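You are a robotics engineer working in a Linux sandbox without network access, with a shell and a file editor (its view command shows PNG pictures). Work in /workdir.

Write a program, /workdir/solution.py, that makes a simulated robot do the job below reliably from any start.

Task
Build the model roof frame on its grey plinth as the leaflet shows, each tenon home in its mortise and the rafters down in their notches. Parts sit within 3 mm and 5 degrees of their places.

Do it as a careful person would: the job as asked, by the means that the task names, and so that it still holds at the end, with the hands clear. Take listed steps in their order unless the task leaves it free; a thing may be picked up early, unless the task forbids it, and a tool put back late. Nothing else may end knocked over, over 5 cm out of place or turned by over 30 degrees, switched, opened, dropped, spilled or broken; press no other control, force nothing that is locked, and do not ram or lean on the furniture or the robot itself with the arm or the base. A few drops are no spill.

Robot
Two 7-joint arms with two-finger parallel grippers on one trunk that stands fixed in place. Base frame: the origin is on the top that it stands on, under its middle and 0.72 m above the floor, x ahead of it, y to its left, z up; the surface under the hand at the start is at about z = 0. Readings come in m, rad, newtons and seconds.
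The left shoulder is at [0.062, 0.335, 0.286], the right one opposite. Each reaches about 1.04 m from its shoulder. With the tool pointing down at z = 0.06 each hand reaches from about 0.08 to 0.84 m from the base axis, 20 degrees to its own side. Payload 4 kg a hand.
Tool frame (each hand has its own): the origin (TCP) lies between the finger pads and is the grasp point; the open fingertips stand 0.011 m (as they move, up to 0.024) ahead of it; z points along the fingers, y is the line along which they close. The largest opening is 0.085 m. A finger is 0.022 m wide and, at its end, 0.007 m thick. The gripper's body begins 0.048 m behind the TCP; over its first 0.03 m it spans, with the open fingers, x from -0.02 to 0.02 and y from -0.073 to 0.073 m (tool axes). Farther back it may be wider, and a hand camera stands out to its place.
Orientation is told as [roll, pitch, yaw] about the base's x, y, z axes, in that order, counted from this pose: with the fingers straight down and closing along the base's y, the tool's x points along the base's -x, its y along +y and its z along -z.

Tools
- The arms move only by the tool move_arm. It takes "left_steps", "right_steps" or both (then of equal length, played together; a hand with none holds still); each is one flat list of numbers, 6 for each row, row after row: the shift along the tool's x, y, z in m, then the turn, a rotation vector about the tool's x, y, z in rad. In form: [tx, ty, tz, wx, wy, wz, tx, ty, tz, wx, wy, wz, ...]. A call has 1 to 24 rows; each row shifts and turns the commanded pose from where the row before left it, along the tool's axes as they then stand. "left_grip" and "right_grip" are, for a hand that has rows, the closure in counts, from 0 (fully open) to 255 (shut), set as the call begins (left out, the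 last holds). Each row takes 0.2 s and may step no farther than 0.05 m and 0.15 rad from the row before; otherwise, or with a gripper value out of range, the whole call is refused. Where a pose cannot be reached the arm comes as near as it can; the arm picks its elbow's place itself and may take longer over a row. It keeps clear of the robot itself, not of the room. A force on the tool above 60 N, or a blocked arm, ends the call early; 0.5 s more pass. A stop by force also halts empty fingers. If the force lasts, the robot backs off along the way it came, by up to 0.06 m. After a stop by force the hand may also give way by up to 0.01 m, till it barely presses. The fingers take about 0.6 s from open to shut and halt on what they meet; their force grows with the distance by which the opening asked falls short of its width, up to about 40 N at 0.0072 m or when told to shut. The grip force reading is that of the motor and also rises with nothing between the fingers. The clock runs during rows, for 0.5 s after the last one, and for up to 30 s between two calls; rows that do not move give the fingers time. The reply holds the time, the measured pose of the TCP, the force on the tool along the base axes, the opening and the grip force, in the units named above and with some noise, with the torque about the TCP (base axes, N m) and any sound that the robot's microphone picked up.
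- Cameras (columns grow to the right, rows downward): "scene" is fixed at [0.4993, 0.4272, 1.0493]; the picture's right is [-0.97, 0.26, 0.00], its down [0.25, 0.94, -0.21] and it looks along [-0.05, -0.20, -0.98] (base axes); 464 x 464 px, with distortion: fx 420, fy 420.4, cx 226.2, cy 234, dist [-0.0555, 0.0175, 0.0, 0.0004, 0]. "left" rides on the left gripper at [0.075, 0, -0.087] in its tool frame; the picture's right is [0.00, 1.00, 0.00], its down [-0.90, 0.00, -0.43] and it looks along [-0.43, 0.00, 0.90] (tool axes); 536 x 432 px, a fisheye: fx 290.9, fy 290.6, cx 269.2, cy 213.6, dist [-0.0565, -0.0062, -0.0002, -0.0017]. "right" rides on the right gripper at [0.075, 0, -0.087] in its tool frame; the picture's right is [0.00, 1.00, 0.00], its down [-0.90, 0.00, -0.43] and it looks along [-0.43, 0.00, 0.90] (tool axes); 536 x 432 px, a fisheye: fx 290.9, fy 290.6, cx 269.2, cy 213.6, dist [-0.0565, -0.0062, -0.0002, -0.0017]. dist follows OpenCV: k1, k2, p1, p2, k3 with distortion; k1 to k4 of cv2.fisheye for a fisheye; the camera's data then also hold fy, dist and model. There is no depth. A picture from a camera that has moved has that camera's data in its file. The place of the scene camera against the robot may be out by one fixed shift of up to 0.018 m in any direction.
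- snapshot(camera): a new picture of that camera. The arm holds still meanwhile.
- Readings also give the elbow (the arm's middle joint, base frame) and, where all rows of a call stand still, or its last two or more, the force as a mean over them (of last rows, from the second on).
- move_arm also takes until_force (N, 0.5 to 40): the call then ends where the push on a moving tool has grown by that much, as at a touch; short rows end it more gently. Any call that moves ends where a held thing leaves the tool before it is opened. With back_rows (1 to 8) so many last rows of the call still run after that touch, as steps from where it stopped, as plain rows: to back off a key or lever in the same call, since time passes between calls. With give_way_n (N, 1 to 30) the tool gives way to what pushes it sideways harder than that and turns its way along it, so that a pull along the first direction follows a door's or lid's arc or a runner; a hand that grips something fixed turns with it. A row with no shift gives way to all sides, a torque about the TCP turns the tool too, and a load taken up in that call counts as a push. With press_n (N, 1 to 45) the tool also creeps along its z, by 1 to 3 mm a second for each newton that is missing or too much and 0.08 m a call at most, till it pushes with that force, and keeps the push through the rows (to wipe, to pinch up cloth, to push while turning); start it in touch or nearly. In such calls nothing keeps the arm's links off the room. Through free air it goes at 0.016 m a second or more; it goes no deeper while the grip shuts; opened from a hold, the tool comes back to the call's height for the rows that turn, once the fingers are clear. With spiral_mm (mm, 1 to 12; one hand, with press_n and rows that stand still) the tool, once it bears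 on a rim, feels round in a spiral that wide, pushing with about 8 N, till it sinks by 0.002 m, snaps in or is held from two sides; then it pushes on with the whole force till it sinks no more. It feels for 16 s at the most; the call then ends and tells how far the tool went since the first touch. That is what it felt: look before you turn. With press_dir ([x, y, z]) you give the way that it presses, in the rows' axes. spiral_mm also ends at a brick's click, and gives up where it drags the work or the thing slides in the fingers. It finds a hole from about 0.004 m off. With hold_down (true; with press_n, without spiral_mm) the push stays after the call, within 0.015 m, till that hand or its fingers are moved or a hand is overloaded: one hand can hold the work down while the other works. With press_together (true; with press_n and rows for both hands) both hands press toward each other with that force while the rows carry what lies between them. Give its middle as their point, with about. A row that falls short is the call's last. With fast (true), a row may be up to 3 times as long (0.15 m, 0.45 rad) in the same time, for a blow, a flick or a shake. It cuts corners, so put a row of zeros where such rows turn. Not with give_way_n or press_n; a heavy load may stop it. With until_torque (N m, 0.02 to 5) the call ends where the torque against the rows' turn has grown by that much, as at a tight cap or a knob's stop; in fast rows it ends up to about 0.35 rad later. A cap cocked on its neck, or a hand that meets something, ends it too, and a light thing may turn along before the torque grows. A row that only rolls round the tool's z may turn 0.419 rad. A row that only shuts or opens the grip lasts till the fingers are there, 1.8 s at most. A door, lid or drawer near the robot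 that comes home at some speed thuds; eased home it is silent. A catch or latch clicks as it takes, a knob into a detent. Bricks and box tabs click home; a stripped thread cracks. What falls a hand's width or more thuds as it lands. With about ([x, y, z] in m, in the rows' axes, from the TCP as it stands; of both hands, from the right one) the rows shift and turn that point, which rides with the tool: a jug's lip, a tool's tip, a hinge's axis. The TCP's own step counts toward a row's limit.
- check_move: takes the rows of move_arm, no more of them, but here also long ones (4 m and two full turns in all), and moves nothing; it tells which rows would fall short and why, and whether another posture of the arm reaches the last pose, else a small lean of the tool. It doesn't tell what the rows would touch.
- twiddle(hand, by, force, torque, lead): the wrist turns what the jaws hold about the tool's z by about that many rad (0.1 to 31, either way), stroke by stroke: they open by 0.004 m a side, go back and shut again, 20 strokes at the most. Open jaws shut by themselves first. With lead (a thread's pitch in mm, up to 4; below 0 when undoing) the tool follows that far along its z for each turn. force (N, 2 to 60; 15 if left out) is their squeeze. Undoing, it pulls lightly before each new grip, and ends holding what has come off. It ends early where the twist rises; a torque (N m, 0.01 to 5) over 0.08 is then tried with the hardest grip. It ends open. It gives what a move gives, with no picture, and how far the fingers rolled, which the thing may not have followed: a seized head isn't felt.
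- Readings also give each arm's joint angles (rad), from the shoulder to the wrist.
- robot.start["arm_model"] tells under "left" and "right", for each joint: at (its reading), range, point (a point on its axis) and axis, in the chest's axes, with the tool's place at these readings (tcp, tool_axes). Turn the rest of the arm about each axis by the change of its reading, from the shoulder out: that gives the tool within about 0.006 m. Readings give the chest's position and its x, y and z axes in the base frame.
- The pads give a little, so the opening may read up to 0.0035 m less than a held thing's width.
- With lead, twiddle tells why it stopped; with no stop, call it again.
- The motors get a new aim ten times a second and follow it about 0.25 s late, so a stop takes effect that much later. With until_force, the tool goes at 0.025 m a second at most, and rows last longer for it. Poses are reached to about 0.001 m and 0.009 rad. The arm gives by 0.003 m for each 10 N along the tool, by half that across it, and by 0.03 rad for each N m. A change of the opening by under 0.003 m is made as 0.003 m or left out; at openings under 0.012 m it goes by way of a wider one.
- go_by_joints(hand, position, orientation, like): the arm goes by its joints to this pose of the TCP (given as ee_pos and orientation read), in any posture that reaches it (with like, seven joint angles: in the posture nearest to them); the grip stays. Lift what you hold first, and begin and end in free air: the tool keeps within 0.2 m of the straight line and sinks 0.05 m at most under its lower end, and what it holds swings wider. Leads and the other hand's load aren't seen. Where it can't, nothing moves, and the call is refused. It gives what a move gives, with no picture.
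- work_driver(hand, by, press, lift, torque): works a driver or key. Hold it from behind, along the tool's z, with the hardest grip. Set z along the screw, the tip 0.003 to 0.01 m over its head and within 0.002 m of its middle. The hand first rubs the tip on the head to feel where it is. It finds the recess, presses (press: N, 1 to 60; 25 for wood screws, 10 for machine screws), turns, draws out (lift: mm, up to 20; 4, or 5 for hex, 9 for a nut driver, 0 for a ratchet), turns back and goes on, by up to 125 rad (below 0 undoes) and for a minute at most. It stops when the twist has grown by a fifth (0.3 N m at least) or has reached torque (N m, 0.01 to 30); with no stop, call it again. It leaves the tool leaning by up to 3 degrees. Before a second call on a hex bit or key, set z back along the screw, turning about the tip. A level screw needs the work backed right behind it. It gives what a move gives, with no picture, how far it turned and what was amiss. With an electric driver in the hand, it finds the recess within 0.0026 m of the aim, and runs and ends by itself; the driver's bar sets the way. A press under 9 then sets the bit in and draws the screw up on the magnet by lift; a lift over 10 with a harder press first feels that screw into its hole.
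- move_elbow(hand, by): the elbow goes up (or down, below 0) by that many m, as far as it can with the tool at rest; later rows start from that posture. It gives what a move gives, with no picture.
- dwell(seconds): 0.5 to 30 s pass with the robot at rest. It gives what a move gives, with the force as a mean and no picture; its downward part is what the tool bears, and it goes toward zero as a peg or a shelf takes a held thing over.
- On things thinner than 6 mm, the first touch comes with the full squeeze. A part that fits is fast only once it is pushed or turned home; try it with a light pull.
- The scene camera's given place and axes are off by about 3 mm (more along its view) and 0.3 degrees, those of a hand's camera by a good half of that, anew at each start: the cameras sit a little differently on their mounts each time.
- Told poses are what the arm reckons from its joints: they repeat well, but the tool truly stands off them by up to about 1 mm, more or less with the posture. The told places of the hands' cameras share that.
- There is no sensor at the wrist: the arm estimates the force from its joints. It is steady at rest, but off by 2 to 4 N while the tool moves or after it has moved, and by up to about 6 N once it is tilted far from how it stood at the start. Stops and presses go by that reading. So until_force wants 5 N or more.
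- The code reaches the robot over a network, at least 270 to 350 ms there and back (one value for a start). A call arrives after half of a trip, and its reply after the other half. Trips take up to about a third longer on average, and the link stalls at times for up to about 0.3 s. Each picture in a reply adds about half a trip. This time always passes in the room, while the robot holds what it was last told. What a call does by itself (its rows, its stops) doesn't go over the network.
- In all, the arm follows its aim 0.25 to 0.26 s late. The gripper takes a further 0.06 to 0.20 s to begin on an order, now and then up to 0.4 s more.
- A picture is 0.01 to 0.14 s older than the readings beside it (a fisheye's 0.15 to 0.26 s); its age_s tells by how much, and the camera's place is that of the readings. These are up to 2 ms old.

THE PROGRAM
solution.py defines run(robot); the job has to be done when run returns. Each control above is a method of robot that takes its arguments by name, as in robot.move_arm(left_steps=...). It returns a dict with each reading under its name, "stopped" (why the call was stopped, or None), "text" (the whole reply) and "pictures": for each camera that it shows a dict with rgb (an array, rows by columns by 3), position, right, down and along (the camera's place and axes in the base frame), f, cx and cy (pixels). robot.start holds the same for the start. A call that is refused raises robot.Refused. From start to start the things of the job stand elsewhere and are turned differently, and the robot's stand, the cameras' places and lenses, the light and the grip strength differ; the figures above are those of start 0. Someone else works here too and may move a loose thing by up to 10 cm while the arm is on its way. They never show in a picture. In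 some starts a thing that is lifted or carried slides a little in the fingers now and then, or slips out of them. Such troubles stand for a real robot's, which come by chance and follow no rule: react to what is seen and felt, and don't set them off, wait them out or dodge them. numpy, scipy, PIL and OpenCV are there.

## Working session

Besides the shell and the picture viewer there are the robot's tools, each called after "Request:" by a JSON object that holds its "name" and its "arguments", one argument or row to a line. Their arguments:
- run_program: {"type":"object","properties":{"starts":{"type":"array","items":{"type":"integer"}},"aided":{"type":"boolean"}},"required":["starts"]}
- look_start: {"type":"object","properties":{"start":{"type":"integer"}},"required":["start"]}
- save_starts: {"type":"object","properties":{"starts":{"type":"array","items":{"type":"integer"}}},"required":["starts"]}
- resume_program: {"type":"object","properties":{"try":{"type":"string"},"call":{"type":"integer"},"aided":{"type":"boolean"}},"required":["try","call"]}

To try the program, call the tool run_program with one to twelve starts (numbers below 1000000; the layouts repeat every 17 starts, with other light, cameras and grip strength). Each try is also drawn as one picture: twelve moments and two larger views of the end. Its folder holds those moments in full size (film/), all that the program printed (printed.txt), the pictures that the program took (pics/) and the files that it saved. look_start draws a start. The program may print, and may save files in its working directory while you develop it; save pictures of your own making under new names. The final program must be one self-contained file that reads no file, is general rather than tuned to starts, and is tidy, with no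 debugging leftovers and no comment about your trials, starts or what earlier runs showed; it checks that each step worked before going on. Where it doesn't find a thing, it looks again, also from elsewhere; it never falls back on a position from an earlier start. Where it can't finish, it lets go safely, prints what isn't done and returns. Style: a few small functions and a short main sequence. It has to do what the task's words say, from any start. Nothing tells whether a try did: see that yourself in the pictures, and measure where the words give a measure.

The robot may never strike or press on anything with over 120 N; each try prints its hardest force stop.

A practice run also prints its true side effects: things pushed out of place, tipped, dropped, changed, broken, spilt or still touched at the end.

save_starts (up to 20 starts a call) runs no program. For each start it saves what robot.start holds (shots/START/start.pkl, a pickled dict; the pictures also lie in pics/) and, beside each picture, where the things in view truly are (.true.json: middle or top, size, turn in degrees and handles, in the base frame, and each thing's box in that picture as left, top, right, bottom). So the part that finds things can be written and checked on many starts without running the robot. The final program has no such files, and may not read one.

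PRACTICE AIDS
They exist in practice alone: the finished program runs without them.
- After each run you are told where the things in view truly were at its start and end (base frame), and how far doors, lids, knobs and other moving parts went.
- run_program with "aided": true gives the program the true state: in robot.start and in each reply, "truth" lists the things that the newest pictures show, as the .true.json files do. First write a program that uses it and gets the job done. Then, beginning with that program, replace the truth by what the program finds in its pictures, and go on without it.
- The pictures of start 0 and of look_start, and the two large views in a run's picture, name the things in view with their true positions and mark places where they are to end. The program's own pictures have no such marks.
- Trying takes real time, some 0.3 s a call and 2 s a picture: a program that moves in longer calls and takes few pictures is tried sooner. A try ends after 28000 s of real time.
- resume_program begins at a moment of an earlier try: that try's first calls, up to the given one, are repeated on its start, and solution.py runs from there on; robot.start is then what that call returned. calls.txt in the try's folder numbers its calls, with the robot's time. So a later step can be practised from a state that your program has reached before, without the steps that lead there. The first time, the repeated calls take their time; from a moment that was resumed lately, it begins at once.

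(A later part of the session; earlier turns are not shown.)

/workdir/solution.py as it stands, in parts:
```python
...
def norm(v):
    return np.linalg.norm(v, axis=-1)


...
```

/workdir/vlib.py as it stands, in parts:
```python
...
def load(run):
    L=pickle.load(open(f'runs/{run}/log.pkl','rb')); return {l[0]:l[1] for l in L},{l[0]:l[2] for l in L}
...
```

Request:
{"name": "run_program", "arguments": {
  "starts": [138,139,141,142,143,144,145,146,147,148,151,152]
}}

```text
start 138: the program ran to its end; ended at 683 s after 366 calls; force stops 0; side effects: none; picture: runs/047_start138/film.png
truly, at the start (base frame, m): model plinth middle [0.516, 0.193, 0.02], turned 178.0 degrees; long model post middle [0.315, 0.3, 0.067], turned 178.0 degrees; long model post middle [0.267, 0.301, 0.067], turned 178.0 degrees; long model post middle [0.219, 0.303, 0.067], turned 178.0 degrees; long model post middle [0.316, 0.348, 0.067], turned 178.0 degrees; model tie beam middle [0.611, 0.327, 0.017], turned -92.0 degrees; short model post middle [0.268, 0.349, 0.048], turned 178.0 degrees; model tie beam middle [0.429, 0.332, 0.017], turned -92.0 degrees; short model post middle [0.22, 0.351, 0.048], turned 178.0 degrees; notched model beam middle [0.703, 0.16, 0.017], turned -104.0 degrees; notched model beam middle [0.77, 0.21, 0.017], turned -92.0 degrees; notched model beam middle [0.818, 0.208, 0.017], turned -92.0 degrees; model rafter pair middle [0.334, 0.17, 0.067], turned 178.0 degrees; model rafter pair middle [0.288, 0.172, 0.067], turned 178.0 degrees; model rafter pair middle [0.242, 0.173, 0.067], turned 178.0 degrees; model rafter pair middle [0.196, 0.175, 0.067], turned 178.0 degrees
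truly, at the end (base frame, m): model plinth middle [0.517, 0.193, 0.02], turned 178.0 degrees; long model post middle [0.604, 0.245, 0.076], turned 178.0 degrees; long model post middle [0.434, 0.25, 0.076], turned 88.0 degrees; long model post middle [0.43, 0.14, 0.076], turned 178.0 degrees; long model post middle [0.6, 0.135, 0.076], turned 178.0 degrees; model tie beam middle [0.432, 0.195, 0.109], turned 178.0 degrees; short model post middle [0.602, 0.191, 0.143], turned -92.0 degrees; model tie beam middle [0.602, 0.19, 0.109], turned 178.0 degrees; short model post middle [0.433, 0.195, 0.143], turned 178.0 degrees; notched model beam middle [0.516, 0.138, 0.125], turned -2.0 degrees; notched model beam middle [0.519, 0.248, 0.125], turned -2.0 degrees; notched model beam middle [0.518, 0.193, 0.177], turned -2.0 degrees; model rafter pair middle [0.63, 0.19, 0.151], turned 178.0 degrees; model rafter pair middle [0.558, 0.192, 0.151], turned 178.0 degrees; model rafter pair middle [0.478, 0.194, 0.151], turned 178.0 degrees; model rafter pair middle [0.406, 0.196, 0.151], turned 178.0 degrees
The frame is built.

start 139: the program ran to its end; ended at 754 s after 398 calls; force stops 0; side effects: none; picture: runs/047_start139/film.png
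truly, at the start (base frame, m): model plinth middle [0.507, 0.187, 0.02], turned 180.0 degrees; long model post middle [0.303, 0.289, 0.067], turned 180.0 degrees; long model post middle [0.255, 0.29, 0.067], turned 180.0 degrees; long model post middle [0.207, 0.29, 0.067], turned 180.0 degrees; long model post middle [0.303, 0.337, 0.067], turned 180.0 degrees; model tie beam middle [0.598, 0.324, 0.017], turned -90.0 degrees; short model post middle [0.255, 0.338, 0.048], turned 180.0 degrees; model tie beam middle [0.416, 0.325, 0.017], turned -90.0 degrees; short model post middle [0.207, 0.338, 0.048], turned 180.0 degrees; notched model beam middle [0.712, 0.211, 0.017], turned -90.0 degrees; notched model beam middle [0.897, 0.243, 0.013], turned 116.0 degrees; notched model beam middle [0.794, 0.15, 0.017], turned -96.0 degrees; model rafter pair middle [0.325, 0.16, 0.067], turned 180.0 degrees; model rafter pair middle [0.279, 0.161, 0.067], turned 180.0 degrees; model rafter pair middle [0.233, 0.161, 0.067], turned 180.0 degrees; model rafter pair middle [0.187, 0.161, 0.067], turned 180.0 degrees
truly, at the end (base frame, m): model plinth middle [0.508, 0.187, 0.02], turned 180.0 degrees; long model post middle [0.593, 0.242, 0.076], turned 180.0 degrees; long model post middle [0.423, 0.243, 0.076], turned 180.0 degrees; long model post middle [0.422, 0.133, 0.076], turned 180.0 degrees; long model post middle [0.593, 0.132, 0.076], turned 180.0 degrees; model tie beam middle [0.422, 0.188, 0.109], turned 180.0 degrees; short model post middle [0.593, 0.187, 0.143], turned -180.0 degrees; model tie beam middle [0.593, 0.187, 0.109], turned 180.0 degrees; short model post middle [0.423, 0.188, 0.143], turned -90.0 degrees; notched model beam middle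 [0.508, 0.132, 0.125], turned 0.0 degrees; notched model beam middle [0.508, 0.187, 0.177], turned 0.0 degrees; notched model beam middle [0.508, 0.242, 0.125], turned 0.0 degrees; model rafter pair middle [0.62, 0.188, 0.151], turned 180.0 degrees; model rafter pair middle [0.548, 0.187, 0.151], turned 0.0 degrees; model rafter pair middle [0.468, 0.187, 0.151], turned 0.0 degrees; model rafter pair middle [0.395, 0.188, 0.151], turned 180.0 degrees
The frame is built.

start 141: the program ran to its end; ended at 807 s after 421 calls; force stops 0; side effects: none; picture: runs/047_start141/film.png
truly, at the start (base frame, m): model plinth middle [0.557, 0.184, 0.02], turned 177.0 degrees; long model post middle [0.358, 0.296, 0.067], turned 177.0 degrees; long model post middle [0.31, 0.298, 0.067], turned 177.0 degrees; long model post middle [0.262, 0.3, 0.067], turned 177.0 degrees; long model post middle [0.36, 0.344, 0.067], turned 177.0 degrees; model tie beam middle [0.654, 0.317, 0.017], turned -93.0 degrees; short model post middle [0.312, 0.346, 0.048], turned 177.0 degrees; model tie beam middle [0.472, 0.326, 0.017], turned -93.0 degrees; short model post middle [0.264, 0.348, 0.048], turned 177.0 degrees; notched model beam middle [0.763, 0.199, 0.017], turned -93.0 degrees; notched model beam middle [0.811, 0.197, 0.017], turned -93.0 degrees; notched model beam middle [0.887, 0.236, 0.017], turned 103.0 degrees; model rafter pair middle [0.374, 0.166, 0.067], turned 177.0 degrees; model rafter pair middle [0.328, 0.168, 0.067], turned 177.0 degrees; model rafter pair middle [0.282, 0.17, 0.067], turned 177.0 degrees; model rafter pair middle [0.236, 0.173, 0.067], turned 177.0 degrees
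truly, at the end (base frame, m): model plinth middle [0.557, 0.184, 0.02], turned 177.0 degrees; long model post middle [0.64, 0.125, 0.076], turned 177.0 degrees; long model post middle [0.475, 0.243, 0.076], turned 87.0 degrees; long model post middle [0.47, 0.134, 0.076], turned 177.0 degrees; long model post middle [0.645, 0.235, 0.076], turned 177.0 degrees; model tie beam middle [0.473, 0.188, 0.109], turned 177.0 degrees; short model post middle [0.643, 0.18, 0.143], turned 177.0 degrees; model tie beam middle [0.643, 0.18, 0.109], turned 177.0 degrees; short model post middle [0.473, 0.189, 0.143], turned 177.0 degrees; notched model beam middle [0.555, 0.129, 0.125], turned -3.0 degrees; notched model beam middle [0.56, 0.239, 0.125], turned -3.0 degrees; notched model beam middle [0.558, 0.184, 0.177], turned 177.0 degrees; model rafter pair middle [0.67, 0.178, 0.151], turned -3.0 degrees; model rafter pair middle [0.598, 0.182, 0.151], turned 177.0 degrees; model rafter pair middle [0.518, 0.186, 0.151], turned 177.0 degrees; model rafter pair middle [0.446, 0.19, 0.151], turned 177.0 degrees
Trouble: stopped in row 3 (left hand): the held thing left the tool; the commanded pose is now the measured one
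Trouble: stopped in row 3 (left hand): the held thing left the tool; the commanded pose is now the measured one
The frame is built.

start 142: the program ran to its end; ended at 778 s after 394 calls; force stops 0; side effects: none; picture: runs/047_start142/film.png
truly, at the start (base frame, m): model plinth middle [0.53, 0.185, 0.02], turned 180.0 degrees; long model post middle [0.325, 0.286, 0.067], turned 180.0 degrees; long model post middle [0.277, 0.286, 0.067], turned 180.0 degrees; long model post middle [0.229, 0.286, 0.067], turned 180.0 degrees; long model post middle [0.325, 0.334, 0.067], turned 180.0 degrees; model tie beam middle [0.62, 0.322, 0.017], turned -90.0 degrees; short model post middle [0.277, 0.334, 0.048], turned 180.0 degrees; model tie beam middle [0.546, 0.384, 0.009], turned -178.0 degrees; short model post middle [0.229, 0.334, 0.048], turned 180.0 degrees; notched model beam middle [0.714, 0.156, 0.017], turned 80.0 degrees; notched model beam middle [0.783, 0.21, 0.017], turned -90.0 degrees; notched model beam middle [0.856, 0.169, 0.017], turned -82.0 degrees; model rafter pair middle [0.348, 0.157, 0.067], turned 180.0 degrees; model rafter pair middle [0.302, 0.157, 0.067], turned 180.0 degrees; model rafter pair middle [0.256, 0.157, 0.067], turned 180.0 degrees; model rafter pair middle [0.21, 0.157, 0.067], turned 180.0 degrees
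truly, at the end (base frame, m): model plinth middle [0.53, 0.185, 0.02], turned 180.0 degrees; long model post middle [0.616, 0.24, 0.076], turned -180.0 degrees; long model post middle [0.446, 0.239, 0.076], turned 90.0 degrees; long model post middle [0.446, 0.129, 0.076], turned 0.0 degrees; long model post middle [0.616, 0.129, 0.076], turned 180.0 degrees; model tie beam middle [0.446, 0.184, 0.109], turned -180.0 degrees; short model post middle [0.616, 0.184, 0.143], turned 90.0 degrees; model tie beam middle [0.616, 0.184, 0.109], turned 0.0 degrees; short model post middle [0.446, 0.184, 0.143], turned -180.0 degrees; notched model beam middle [0.53, 0.129, 0.125], turned 180.0 degrees; notched model beam middle [0.531, 0.239, 0.125], turned 0.0 degrees; notched model beam middle [0.531, 0.184, 0.177], turned 180.0 degrees; model rafter pair middle [0.643, 0.184, 0.151], turned 0.0 degrees; model rafter pair middle [0.571, 0.184, 0.151], turned 180.0 degrees; model rafter pair middle [0.491, 0.183, 0.151], turned 180.0 degrees; model rafter pair middle [0.419, 0.184, 0.151], turned 180.0 degrees
Trouble: the notched beam is not seated
The frame is built.

start 143: the program ran to its end; ended at 721 s after 387 calls; force stops 0; side effects: none; picture: runs/047_start143/film.png
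truly, at the start (base frame, m): model plinth middle [0.491, 0.164, 0.02], turned 177.0 degrees; long model post middle [0.291, 0.276, 0.067], turned 177.0 degrees; long model post middle [0.243, 0.279, 0.067], turned 177.0 degrees; long model post middle [0.195, 0.281, 0.067], turned 177.0 degrees; long model post middle [0.294, 0.324, 0.067], turned 177.0 degrees; model tie beam middle [0.588, 0.296, 0.017], turned -93.0 degrees; short model post middle [0.246, 0.326, 0.048], turned 177.0 degrees; model tie beam middle [0.406, 0.306, 0.017], turned -93.0 degrees; short model post middle [0.198, 0.329, 0.048], turned 177.0 degrees; notched model beam middle [0.697, 0.178, 0.017], turned -93.0 degrees; notched model beam middle [0.745, 0.176, 0.017], turned -93.0 degrees; notched model beam middle [0.867, 0.216, 0.014], turned 112.0 degrees; model rafter pair middle [0.307, 0.146, 0.067], turned 177.0 degrees; model rafter pair middle [0.261, 0.148, 0.067], turned 177.0 degrees; model rafter pair middle [0.215, 0.151, 0.067], turned 177.0 degrees; model rafter pair middle [0.17, 0.153, 0.067], turned 177.0 degrees
truly, at the end (base frame, m): model plinth middle [0.491, 0.164, 0.02], turned 177.0 degrees; long model post middle [0.579, 0.214, 0.076], turned 177.0 degrees; long model post middle [0.409, 0.224, 0.076], turned 177.0 degrees; long model post middle [0.404, 0.114, 0.076], turned 177.0 degrees; long model post middle [0.573, 0.105, 0.076], turned 177.0 degrees; model tie beam middle [0.406, 0.169, 0.109], turned 177.0 degrees; short model post middle [0.577, 0.159, 0.143], turned 177.0 degrees; model tie beam middle [0.577, 0.159, 0.109], turned 177.0 degrees; short model post middle [0.407, 0.169, 0.143], turned 177.0 degrees; notched model beam middle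 [0.489, 0.109, 0.125], turned -3.0 degrees; notched model beam middle [0.494, 0.219, 0.125], turned -3.0 degrees; notched model beam middle [0.492, 0.164, 0.177], turned 177.0 degrees; model rafter pair middle [0.604, 0.159, 0.151], turned -3.0 degrees; model rafter pair middle [0.532, 0.162, 0.151], turned -3.0 degrees; model rafter pair middle [0.452, 0.167, 0.151], turned -3.0 degrees; model rafter pair middle [0.38, 0.17, 0.151], turned 177.0 degrees
The frame is built.

start 144: the program ran to its end; ended at 686 s after 368 calls; force stops 0; side effects: none; picture: runs/047_start144/film.png
truly, at the start (base frame, m): model plinth middle [0.47, 0.191, 0.02], turned -179.0 degrees; long model post middle [0.262, 0.286, 0.067], turned -179.0 degrees; long model post middle [0.214, 0.285, 0.067], turned -179.0 degrees; long model post middle [0.166, 0.284, 0.067], turned -179.0 degrees; long model post middle [0.261, 0.334, 0.067], turned -179.0 degrees; model tie beam middle [0.556, 0.33, 0.017], turned -89.0 degrees; short model post middle [0.213, 0.333, 0.048], turned -179.0 degrees; model tie beam middle [0.374, 0.325, 0.017], turned -89.0 degrees; short model post middle [0.165, 0.332, 0.048], turned -179.0 degrees; notched model beam middle [0.674, 0.221, 0.017], turned -89.0 degrees; notched model beam middle [0.722, 0.222, 0.017], turned -89.0 degrees; notched model beam middle [0.846, 0.178, 0.014], turned 64.0 degrees; model rafter pair middle [0.289, 0.158, 0.067], turned -179.0 degrees; model rafter pair middle [0.243, 0.157, 0.067], turned -179.0 degrees; model rafter pair middle [0.197, 0.156, 0.067], turned -179.0 degrees; model rafter pair middle [0.151, 0.155, 0.067], turned -179.0 degrees
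truly, at the end (base frame, m): model plinth middle [0.47, 0.191, 0.02], turned -179.0 degrees; long model post middle [0.554, 0.248, 0.076], turned -178.0 degrees; long model post middle [0.384, 0.243, 0.076], turned -178.0 degrees; long model post middle [0.387, 0.133, 0.076], turned 92.0 degrees; long model post middle [0.557, 0.138, 0.076], turned -178.0 degrees; model tie beam middle [0.386, 0.188, 0.109], turned -178.0 degrees; short model post middle [0.556, 0.192, 0.143], turned -89.0 degrees; model tie beam middle [0.555, 0.192, 0.109], turned 2.0 degrees; short model post middle [0.386, 0.188, 0.143], turned -178.0 degrees; notched model beam middle [0.472, 0.136, 0.125], turned 2.0 degrees; notched model beam middle [0.469, 0.245, 0.125], turned 2.0 degrees; notched model beam middle [0.471, 0.19, 0.177], turned -178.0 degrees; model rafter pair middle [0.582, 0.194, 0.151], turned -179.0 degrees; model rafter pair middle [0.511, 0.191, 0.151], turned 1.0 degrees; model rafter pair middle [0.431, 0.189, 0.151], turned -179.0 degrees; model rafter pair middle [0.359, 0.187, 0.151], turned 1.0 degrees
The frame is built.

start 145: the program ran to its end; ended at 1162 s after 587 calls; force stops 0; side effects: none; picture: runs/047_start145/film.png
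truly, at the start (base frame, m): model plinth middle [0.567, 0.173, 0.02], turned 176.0 degrees; long model post middle [0.37, 0.288, 0.067], turned 176.0 degrees; long model post middle [0.322, 0.292, 0.067], turned 176.0 degrees; long model post middle [0.274, 0.295, 0.067], turned 176.0 degrees; long model post middle [0.373, 0.336, 0.067], turned 176.0 degrees; model tie beam middle [0.666, 0.303, 0.017], turned -94.0 degrees; short model post middle [0.325, 0.34, 0.048], turned 176.0 degrees; model tie beam middle [0.485, 0.316, 0.017], turned -94.0 degrees; short model post middle [0.277, 0.343, 0.048], turned 176.0 degrees; notched model beam middle [0.773, 0.183, 0.017], turned -94.0 degrees; notched model beam middle [0.821, 0.18, 0.017], turned -94.0 degrees; notched model beam middle [0.869, 0.176, 0.017], turned -94.0 degrees; model rafter pair middle [0.383, 0.158, 0.067], turned 176.0 degrees; model rafter pair middle [0.337, 0.161, 0.067], turned 176.0 degrees; model rafter pair middle [0.291, 0.165, 0.067], turned 176.0 degrees; model rafter pair middle [0.246, 0.168, 0.067], turned 176.0 degrees
truly, at the end (base frame, m): model plinth middle [0.567, 0.173, 0.02], turned 176.0 degrees; long model post middle [0.656, 0.221, 0.076], turned -4.0 degrees; long model post middle [0.487, 0.234, 0.076], turned 176.0 degrees; long model post middle [0.479, 0.124, 0.076], turned 176.0 degrees; long model post middle [0.648, 0.112, 0.076], turned 176.0 degrees; model tie beam middle [0.483, 0.179, 0.109], turned 176.0 degrees; short model post middle [0.653, 0.166, 0.143], turned 176.0 degrees; model tie beam middle [0.652, 0.166, 0.109], turned 176.0 degrees; short model post middle [0.483, 0.179, 0.143], turned 175.0 degrees; notched model beam middle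 [0.564, 0.118, 0.125], turned -4.0 degrees; notched model beam middle [0.572, 0.227, 0.125], turned -4.0 degrees; notched model beam middle [0.568, 0.173, 0.177], turned 175.0 degrees; model rafter pair middle [0.679, 0.164, 0.151], turned -4.0 degrees; model rafter pair middle [0.607, 0.17, 0.151], turned -4.0 degrees; model rafter pair middle [0.528, 0.176, 0.151], turned 176.0 degrees; model rafter pair middle [0.456, 0.182, 0.151], turned 176.0 degrees
Trouble: stopped in row 6 (left hand): the held thing left the tool; the commanded pose is now the measured one
Trouble: the rafter pair is not where it was seen
Trouble: the rafter pair does not go in
Trouble: the rafter pair does not go in
The frame is built.

start 146: the program ran to its end; ended at 672 s after 361 calls; force stops 0; side effects: none; picture: runs/047_start146/film.png
truly, at the start (base frame, m): model plinth middle [0.493, 0.184, 0.02], turned 178.0 degrees; long model post middle [0.291, 0.29, 0.067], turned 178.0 degrees; long model post middle [0.243, 0.292, 0.067], turned 178.0 degrees; long model post middle [0.195, 0.293, 0.067], turned 178.0 degrees; long model post middle [0.293, 0.338, 0.067], turned 178.0 degrees; model tie beam middle [0.577, 0.311, 0.017], turned 86.0 degrees; short model post middle [0.245, 0.34, 0.048], turned 178.0 degrees; model tie beam middle [0.405, 0.323, 0.017], turned -92.0 degrees; short model post middle [0.197, 0.341, 0.048], turned 178.0 degrees; notched model beam middle [0.699, 0.203, 0.017], turned -92.0 degrees; notched model beam middle [0.747, 0.201, 0.017], turned -92.0 degrees; notched model beam middle [0.827, 0.128, 0.017], turned -79.0 degrees; model rafter pair middle [0.311, 0.161, 0.067], turned 178.0 degrees; model rafter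 pair middle [0.265, 0.162, 0.067], turned 178.0 degrees; model rafter pair middle [0.219, 0.163, 0.067], turned 178.0 degrees; model rafter pair middle [0.173, 0.165, 0.067], turned 178.0 degrees
truly, at the end (base frame, m): model plinth middle [0.493, 0.184, 0.02], turned 178.0 degrees; long model post middle [0.58, 0.236, 0.076], turned 178.0 degrees; long model post middle [0.41, 0.241, 0.076], turned 178.0 degrees; long model post middle [0.407, 0.131, 0.076], turned 179.0 degrees; long model post middle [0.577, 0.126, 0.076], turned 179.0 degrees; model tie beam middle [0.409, 0.185, 0.109], turned -2.0 degrees; short model post middle [0.579, 0.181, 0.143], turned 178.0 degrees; model tie beam middle [0.579, 0.181, 0.109], turned 178.0 degrees; short model post middle [0.409, 0.185, 0.143], turned 179.0 degrees; notched model beam middle [0.493, 0.129, 0.125], turned -1.0 degrees; notched model beam middle [0.495, 0.238, 0.125], turned -1.0 degrees; notched model beam middle [0.494, 0.183, 0.177], turned -1.0 degrees; model rafter pair middle [0.606, 0.181, 0.151], turned 178.0 degrees; model rafter pair middle [0.534, 0.183, 0.151], turned 178.0 degrees; model rafter pair middle [0.454, 0.185, 0.151], turned 179.0 degrees; model rafter pair middle [0.382, 0.186, 0.151], turned -2.0 degrees
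The frame is built.

start 147: the program ran to its end; ended at 751 s after 389 calls; force stops 0; side effects: none; picture: runs/047_start147/film.png
truly, at the start (base frame, m): model plinth middle [0.509, 0.178, 0.02], turned 180.0 degrees; long model post middle [0.305, 0.28, 0.067], turned 180.0 degrees; long model post middle [0.257, 0.281, 0.067], turned 180.0 degrees; long model post middle [0.209, 0.281, 0.067], turned 180.0 degrees; long model post middle [0.305, 0.328, 0.067], turned 180.0 degrees; model tie beam middle [0.682, 0.283, 0.017], turned -179.0 degrees; short model post middle [0.257, 0.329, 0.048], turned 180.0 degrees; model tie beam middle [0.418, 0.315, 0.017], turned -90.0 degrees; short model post middle [0.209, 0.329, 0.048], turned 180.0 degrees; notched model beam middle [0.714, 0.201, 0.017], turned -90.0 degrees; notched model beam middle [0.762, 0.201, 0.017], turned -90.0 degrees; notched model beam middle [0.817, 0.257, 0.017], turned -82.0 degrees; model rafter pair middle [0.326, 0.151, 0.067], turned 180.0 degrees; model rafter pair middle [0.28, 0.151, 0.067], turned 180.0 degrees; model rafter pair middle [0.234, 0.152, 0.067], turned 180.0 degrees; model rafter pair middle [0.188, 0.152, 0.067], turned 180.0 degrees
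truly, at the end (base frame, m): model plinth middle [0.509, 0.178, 0.02], turned 180.0 degrees; long model post middle [0.594, 0.232, 0.076], turned 180.0 degrees; long model post middle [0.425, 0.233, 0.076], turned 180.0 degrees; long model post middle [0.424, 0.123, 0.076], turned 180.0 degrees; long model post middle [0.594, 0.122, 0.076], turned 180.0 degrees; model tie beam middle [0.425, 0.178, 0.109], turned 0.0 degrees; short model post middle [0.595, 0.176, 0.143], turned 180.0 degrees; model tie beam middle [0.595, 0.177, 0.109], turned 0.0 degrees; short model post middle [0.425, 0.178, 0.143], turned 179.0 degrees; notched model beam middle [0.509, 0.123, 0.125], turned -1.0 degrees; notched model beam middle [0.51, 0.232, 0.125], turned 0.0 degrees; notched model beam middle [0.51, 0.177, 0.177], turned 0.0 degrees; model rafter pair middle [0.622, 0.177, 0.151], turned 0.0 degrees; model rafter pair middle [0.55, 0.177, 0.151], turned 180.0 degrees; model rafter pair middle [0.47, 0.178, 0.151], turned 180.0 degrees; model rafter pair middle [0.398, 0.179, 0.151], turned 180.0 degrees
Trouble: stopped in row 3 (left hand): the held thing left the tool; the commanded pose is now the measured one
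The frame is built.

start 148: the program ran to its end; ended at 1034 s after 485 calls; force stops 0; side effects: none; picture: runs/047_start148/film.png
truly, at the start (base frame, m): model plinth middle [0.479, 0.18, 0.02], turned -180.0 degrees; long model post middle [0.274, 0.28, 0.067], turned -180.0 degrees; long model post middle [0.226, 0.28, 0.067], turned -180.0 degrees; long model post middle [0.178, 0.279, 0.067], turned -180.0 degrees; long model post middle [0.274, 0.328, 0.067], turned -180.0 degrees; model tie beam middle [0.587, 0.373, 0.009], turned -94.0 degrees; short model post middle [0.226, 0.328, 0.048], turned -180.0 degrees; model tie beam middle [0.373, 0.379, 0.009], turned 93.0 degrees; short model post middle [0.178, 0.327, 0.048], turned -180.0 degrees; notched model beam middle [0.684, 0.205, 0.017], turned -90.0 degrees; notched model beam middle [0.904, 0.194, 0.008], turned -71.0 degrees; notched model beam middle [0.78, 0.206, 0.017], turned -90.0 degrees; model rafter pair middle [0.297, 0.151, 0.067], turned -180.0 degrees; model rafter pair middle [0.251, 0.151, 0.067], turned -180.0 degrees; model rafter pair middle [0.205, 0.151, 0.067], turned -180.0 degrees; model rafter pair middle [0.159, 0.15, 0.067], turned -180.0 degrees
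truly, at the end (base frame, m): model plinth middle [0.479, 0.18, 0.02], turned -180.0 degrees; long model post middle [0.564, 0.235, 0.076], turned 90.0 degrees; long model post middle [0.394, 0.234, 0.076], turned 90.0 degrees; long model post middle [0.395, 0.124, 0.076], turned -180.0 degrees; long model post middle [0.565, 0.125, 0.076], turned -180.0 degrees; model tie beam middle [0.395, 0.179, 0.109], turned 0.0 degrees; short model post middle [0.565, 0.18, 0.143], turned -90.0 degrees; model tie beam middle [0.565, 0.18, 0.109], turned -180.0 degrees; short model post middle [0.395, 0.178, 0.143], turned -179.0 degrees; notched model beam middle [0.48, 0.124, 0.125], turned 0.0 degrees; notched model beam middle [0.48, 0.179, 0.177], turned 0.0 degrees; notched model beam middle [0.48, 0.234, 0.125], turned 0.0 degrees; model rafter pair middle [0.592, 0.18, 0.151], turned 0.0 degrees; model rafter pair middle [0.52, 0.179, 0.151], turned 0.0 degrees; model rafter pair middle [0.44, 0.179, 0.151], turned -180.0 degrees; model rafter pair middle [0.368, 0.178, 0.151], turned 0.0 degrees
Trouble: stopped in row 12 (left hand): the held thing left the tool; the commanded pose is now the measured one
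The frame is built.

start 151: the program ran to its end; ended at 660 s after 355 calls; force stops 0; side effects: none; picture: runs/047_start151/film.png
truly, at the start (base frame, m): model plinth middle [0.505, 0.174, 0.02], turned 179.0 degrees; long model post middle [0.301, 0.278, 0.067], turned 179.0 degrees; long model post middle [0.253, 0.279, 0.067], turned 179.0 degrees; long model post middle [0.205, 0.279, 0.067], turned 179.0 degrees; long model post middle [0.302, 0.326, 0.067], turned 179.0 degrees; model tie beam middle [0.586, 0.298, 0.017], turned 76.0 degrees; short model post middle [0.254, 0.327, 0.048], turned 179.0 degrees; model tie beam middle [0.415, 0.313, 0.017], turned -91.0 degrees; short model post middle [0.206, 0.327, 0.048], turned 179.0 degrees; notched model beam middle [0.71, 0.196, 0.017], turned -91.0 degrees; notched model beam middle [0.758, 0.196, 0.017], turned -91.0 degrees; notched model beam middle [0.83, 0.154, 0.017], turned 78.0 degrees; model rafter pair middle [0.323, 0.149, 0.067], turned 179.0 degrees; model rafter pair middle [0.277, 0.149, 0.067], turned 179.0 degrees; model rafter pair middle [0.231, 0.15, 0.067], turned 179.0 degrees; model rafter pair middle [0.185, 0.151, 0.067], turned 179.0 degrees
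truly, at the end (base frame, m): model plinth middle [0.505, 0.175, 0.02], turned 179.0 degrees; long model post middle [0.591, 0.228, 0.076], turned 179.0 degrees; long model post middle [0.421, 0.231, 0.076], turned 179.0 degrees; long model post middle [0.42, 0.12, 0.076], turned 179.0 degrees; long model post middle [0.59, 0.118, 0.076], turned 179.0 degrees; model tie beam middle [0.421, 0.175, 0.109], turned -1.0 degrees; short model post middle [0.591, 0.173, 0.143], turned 179.0 degrees; model tie beam middle [0.591, 0.173, 0.109], turned 179.0 degrees; short model post middle [0.421, 0.175, 0.143], turned 179.0 degrees; notched model beam middle [0.505, 0.119, 0.125], turned -1.0 degrees; notched model beam middle [0.507, 0.23, 0.125], turned -1.0 degrees; notched model beam middle [0.506, 0.174, 0.177], turned -1.0 degrees; model rafter pair middle [0.618, 0.172, 0.151], turned -1.0 degrees; model rafter pair middle [0.546, 0.174, 0.151], turned 179.0 degrees; model rafter pair middle [0.466, 0.175, 0.151], turned 179.0 degrees; model rafter pair middle [0.394, 0.176, 0.151], turned 179.0 degrees
The frame is built.

start 152: the program ran to its end; ended at 733 s after 376 calls; force stops 0; side effects: none; picture: runs/047_start152/film.png
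truly, at the start (base frame, m): model plinth middle [0.569, 0.165, 0.02], turned 177.0 degrees; long model post middle [0.37, 0.278, 0.067], turned 177.0 degrees; long model post middle [0.322, 0.28, 0.067], turned 177.0 degrees; long model post middle [0.274, 0.283, 0.067], turned 177.0 degrees; long model post middle [0.373, 0.326, 0.067], turned 177.0 degrees; model tie beam middle [0.667, 0.296, 0.017], turned -93.0 degrees; short model post middle [0.325, 0.328, 0.048], turned 177.0 degrees; model tie beam middle [0.506, 0.327, 0.017], turned -61.0 degrees; short model post middle [0.277, 0.331, 0.048], turned 177.0 degrees; notched model beam middle [0.775, 0.178, 0.017], turned -93.0 degrees; notched model beam middle [0.823, 0.175, 0.017], turned -93.0 degrees; notched model beam middle [0.921, 0.14, 0.015], turned 74.0 degrees; model rafter pair middle [0.386, 0.148, 0.067], turned 177.0 degrees; model rafter pair middle [0.34, 0.15, 0.067], turned 177.0 degrees; model rafter pair middle [0.294, 0.153, 0.067], turned 177.0 degrees; model rafter pair middle [0.248, 0.156, 0.067], turned 177.0 degrees
truly, at the end (base frame, m): model plinth middle [0.569, 0.165, 0.02], turned 177.0 degrees; long model post middle [0.657, 0.215, 0.076], turned 177.0 degrees; long model post middle [0.488, 0.224, 0.076], turned 177.0 degrees; long model post middle [0.481, 0.115, 0.076], turned 177.0 degrees; long model post middle [0.651, 0.105, 0.076], turned 177.0 degrees; model tie beam middle [0.485, 0.169, 0.109], turned 177.0 degrees; short model post middle [0.654, 0.159, 0.143], turned 87.0 degrees; model tie beam middle [0.654, 0.16, 0.109], turned -3.0 degrees; short model post middle [0.485, 0.169, 0.143], turned 177.0 degrees; notched model beam middle [0.567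, 0.11, 0.125], turned -3.0 degrees; notched model beam middle [0.573, 0.22, 0.125], turned -3.0 degrees; notched model beam middle [0.57, 0.164, 0.177], turned -3.0 degrees; model rafter pair middle [0.681, 0.157, 0.151], turned -3.0 degrees; model rafter pair middle [0.61, 0.162, 0.151], turned -3.0 degrees; model rafter pair middle [0.53, 0.167, 0.151], turned -3.0 degrees; model rafter pair middle [0.458, 0.171, 0.151], turned -3.0 degrees
The frame is built.
```

```bash
cd /workdir; cmp solution.py keep_final4.py && echo same; ls runs/047_start145/pics | wc -l; ls runs/047_start145/pics | tail -4; python - <<'E'
import glob,json,numpy as np
last=None;run=[]
for f in sorted(glob.glob('runs/047_start145/pics/*left.json')):
    p=np.array(json.load(open(f))['position'])*1000
    n=f.split('/')[-1][:3]
    if last is not None and np.linalg.norm(p-last)<30: run.append((n,p))
    else:
        if len(run)>4: print(run[0][0],run[-1][0],len(run),run[0][1].round(),[int(round(q[2])) for _,q in run])
        run=[(n,p)]
    last=p
E
```

```text
same
462
638_left.json
638_left.png
640_left.json
640_left.png
480 534 26 [452. 107. 324.] [324, 308, 309, 309, 309, 309, 309, 309, 309, 309, 309, 309, 308, 309, 307, 307, 306, 305, 304, 304, 304, 304, 303, 303, 304, 314]
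559 576 9 [450.  94. 319.] [319, 302, 305, 306, 306, 306, 306, 306, 316]
```

View /workdir/runs/047_start145/film.png

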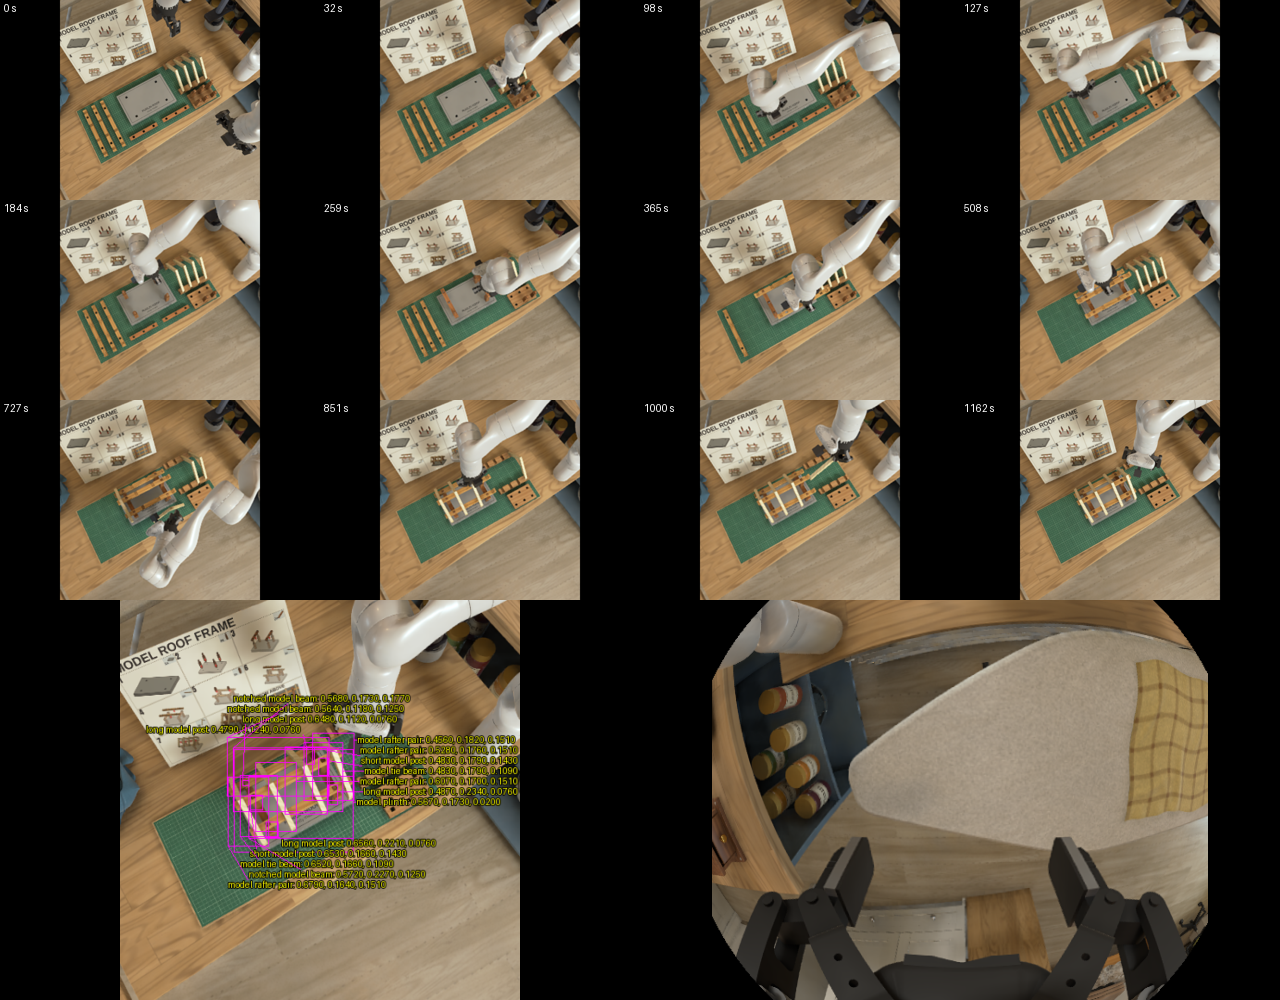

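```bash
cd /workdir; python - <<'E'
import glob,cv2,numpy as np
F=sorted(glob.glob('runs/047_start145/pics/*left.png')); N=[int(f.split('/')[-1][:3]) for f in F]; ims=[]
i=N.index(480)
for k in (i-2,i-1,i,i+1,i+22,N.index(559)+6):
    im=cv2.imread(F[k]); cv2.putText(im,str(N[k]),(5,25),0,.8,(255,255,255),2); ims.append(im)
cv2.imwrite('v.png',np.vstack([np.hstack(ims[:3]),np.hstack(ims[3:])]))
E
cat runs/047_start145/pics/480_left.json | head -c 600; echo; grep -n "" runs/047_start145/calls.txt | sed -n 418,440p | cut -d: -f2 | tr '\n' ';'
```

```text
{"position": [0.4517, 0.1069, 0.3235], "right": [-0.9977, 0.0663, 0.0055], "down": [0.0622, 0.8996, 0.4321], "along": [0.0236, 0.4315, -0.9018], "f": 290.9, "cx": 269.2, "cy": 213.6, "fy": 290.6, "dist": [-0.0565, -0.0062, -0.0002, -0.0017], "model": "fisheye", "age_s": 0.201}
418 856.5 s snapshot;419 858.7 s move_arm;420 862.4 s move_arm;421 862.7 s snapshot;422 864.0 s move_arm;423 865.7 s move_arm;424 867.2 s move_arm;425 868.9 s move_arm;426 869.3 s snapshot;427 874.0 s move_arm;428 874.4 s snapshot;429 877.7 s move_arm;430 878.2 s snapshot;431 881.9 s move_arm;432 882.3 s snapshot;433 885.2 s move_arm;434 885.5 s snapshot;435 888.6 s move_arm;436 889.0 s snapshot;437 892.0 s move_arm;438 892.4 s snapshot;439 895.4 s move_arm;440 895.7 s snapshot;
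```

View /workdir/v.png

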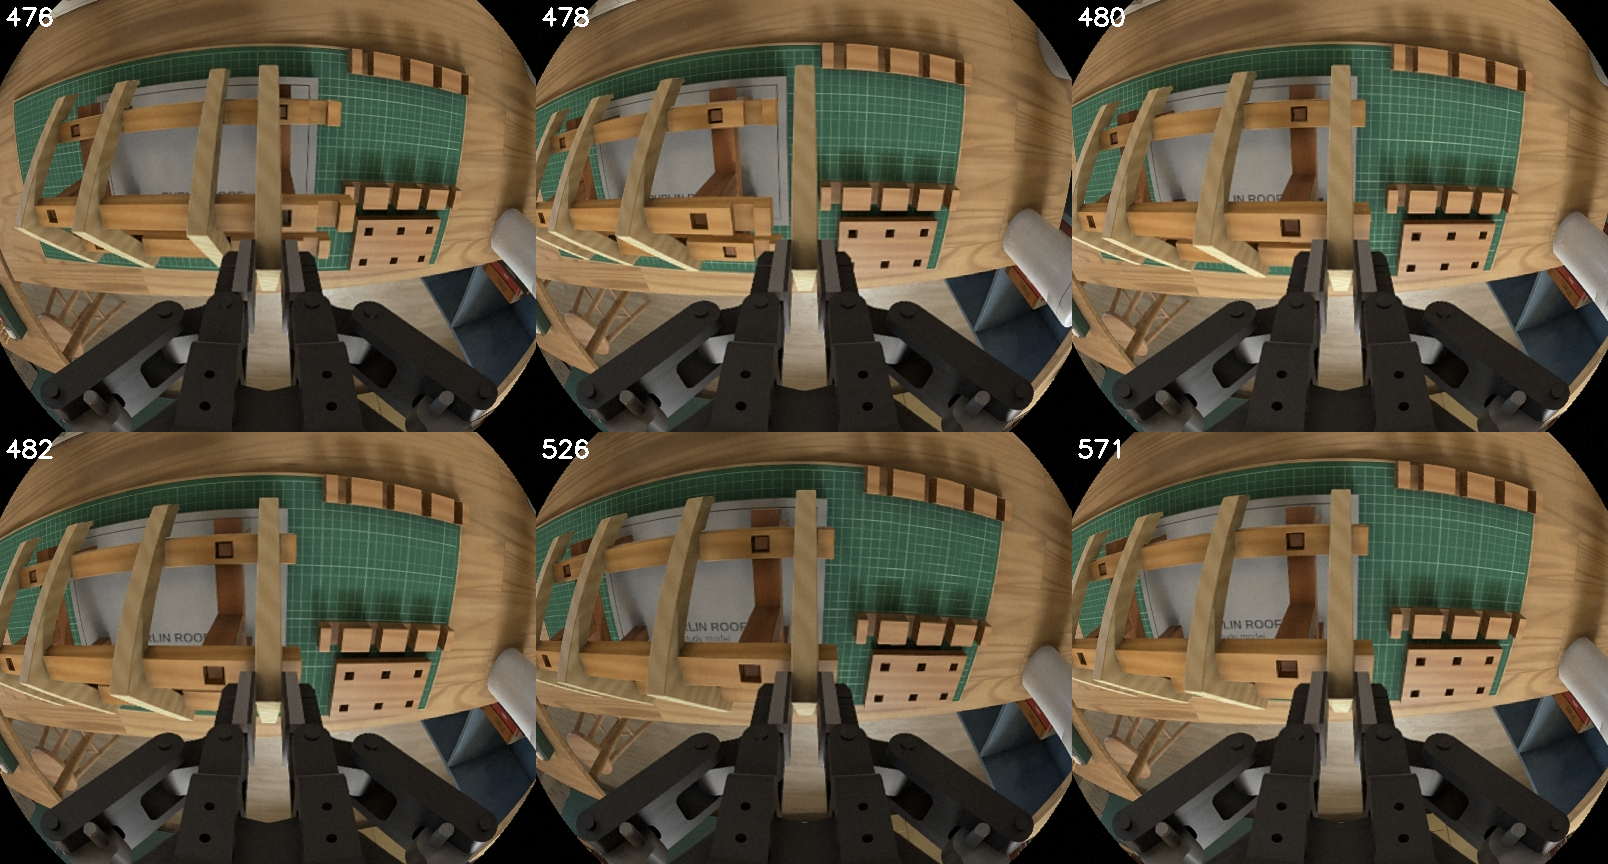

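```bash
cd /workdir && cmp solution.py keep_final4.py && echo same && wc -l solution.py && ls && ls runs 2>/dev/null | tail -5; grep -n "open(\|np.load\|pickle\|imread\|imwrite\|truth" solution.py | head
```

```text
same
1679 solution.py
__pycache__
b.sh
base.py
cal0.pkl
chk.py
dev.py
dev_keep.py
devhook.py
drops.pkl
e1.py
e2.py
e3.py
e4.py
e5.py
e6.py
e7.py
e8.py
e9.py
ed.py
first_025_start100.pkl
first_025_start101.pkl
first_025_start102.pkl
first_025_start103.pkl
hunt.py
keep_013.py
keep_final1.py
keep_final2.py
keep_final3.py
keep_final4.py
mk.sh
o46a.txt
o46b.txt
o49a.txt
o49b.txt
o49c.txt
o49p.txt
o49r.txt
o49t.txt
o49w.txt
o49x.txt
o54.txt
o54a.txt
o54b.txt
o54c.txt
o54d.txt
o54e.txt
o54f.txt
o59a.txt
o59b.txt
o62a.txt
o62b.txt
o63a.txt
o63b.txt
pics
pv.py
pv2.py
runs
shots
solution.py
src
src_bak14
src_bak15
src_bak18
src_bak25
src_bak26
src_bak27
src_bak28
src_bak29
src_bak30
src_bak31
src_bak32
src_bak33
start0
t1.py
t10.py
t11.py
t12.py
t13.py
t14.py
t15.py
t16.py
t17.py
t18.py
t19.py
t2.py
t20.py
t21.py
t22.py
t23.py
t24.py
t25.py
t26.py
t27.py
t28.py
t29.py
t3.py
t30.py
t31.py
t32.py
t33.py
t34.py
t35.py
t36.py
t37.py
t38.py
t39.py
t4.py
t40.py
t41.py
t42.py
t43.py
t44.py
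t45.py
t46.py
t47.py
t48.py
t49.py
t5.py
t50.py
t51.py
t52.py
t53.py
t54.py
t55.py
t56.py
t56a.py
t57.py
t58.py
t59.py
t6.py
t60.py
t61.py
t64.py
t65.py
t66.py
t67.py
t68.py
t69.py
t7.py
t70.py
t71.py
t8.py
t9.py
tab.py
tr.py
tt.py
unw_tail.py
unw_tail2.py
v
v.png
v1.png
v2.png
vlib.py
x1.py
047_start146
047_start147
047_start148
047_start151
047_start152
```

```bash
cd /workdir && d=$(find . -type d -path "*047*" -name "*145*" | head -1); echo $d; ls $d; cat $d/printed.txt | head -40
```

```text
./runs/047_start145
calls.txt
film
film.png
pics
printed.txt
solution.py
Trouble: stopped in row 6 (left hand): the held thing left the tool; the commanded pose is now the measured one
Trouble: the rafter pair is not where it was seen
Trouble: the rafter pair does not go in
Trouble: the rafter pair does not go in
The frame is built.
```

```bash
cd /workdir && cmp solution.py runs/047_start145/solution.py && echo "tested file = delivered file"; python -m py_compile solution.py && echo compiles; grep -n -i "start [0-9]\|run [0-9]\|trial\|debug\|todo\|earlier" solution.py; grep -n "print(" solution.py; sed -n '/^def run/,$p' solution.py; for d in runs/047_*; do echo "== $d"; cat $d/printed.txt; done
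```

```text
tested file = delivered file
compiles
1674:            print('Trouble:', trouble)
1677:        return print('The frame is built.')
1679:    print('Not done:', ', '.join(step.shape.name for step in job.to_do) or 'the last check')
def run(robot):
    job, surveyed, patience = Job(robot), False, 40
    park(Arm(robot, 'right'))
    while patience > 0 and (job.to_do or not surveyed):
        left = len(job.to_do)
        try:
            if surveyed:
                job.build(job.to_do[0])
                surveyed, patience = bool(job.to_do), patience - (len(job.to_do) >= left)
            else:
                job.recover()
                surveyed = True
        except (Trouble, robot.Refused) as trouble:
            print('Trouble:', trouble)
            surveyed, patience = False, patience - 2
    if patience > 0:
        return print('The frame is built.')
    job.give_up()
    print('Not done:', ', '.join(step.shape.name for step in job.to_do) or 'the last check')
== runs/047_start138
The frame is built.
== runs/047_start139
The frame is built.
== runs/047_start141
Trouble: stopped in row 3 (left hand): the held thing left the tool; the commanded pose is now the measured one
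Trouble: stopped in row 3 (left hand): the held thing left the tool; the commanded pose is now the measured one
The frame is built.
== runs/047_start142
Trouble: the notched beam is not seated
The frame is built.
== runs/047_start143
The frame is built.
== runs/047_start144
The frame is built.
== runs/047_start145
Trouble: stopped in row 6 (left hand): the held thing left the tool; the commanded pose is now the measured one
Trouble: the rafter pair is not where it was seen
Trouble: the rafter pair does not go in
Trouble: the rafter pair does not go in
The frame is built.
== runs/047_start146
The frame is built.
== runs/047_start147
Trouble: stopped in row 3 (left hand): the held thing left the tool; the commanded pose is now the measured one
The frame is built.
== runs/047_start148
Trouble: stopped in row 12 (left hand): the held thing left the tool; the commanded pose is now the measured one
The frame is built.
== runs/047_start151
The frame is built.
== runs/047_start152
The frame is built.
```

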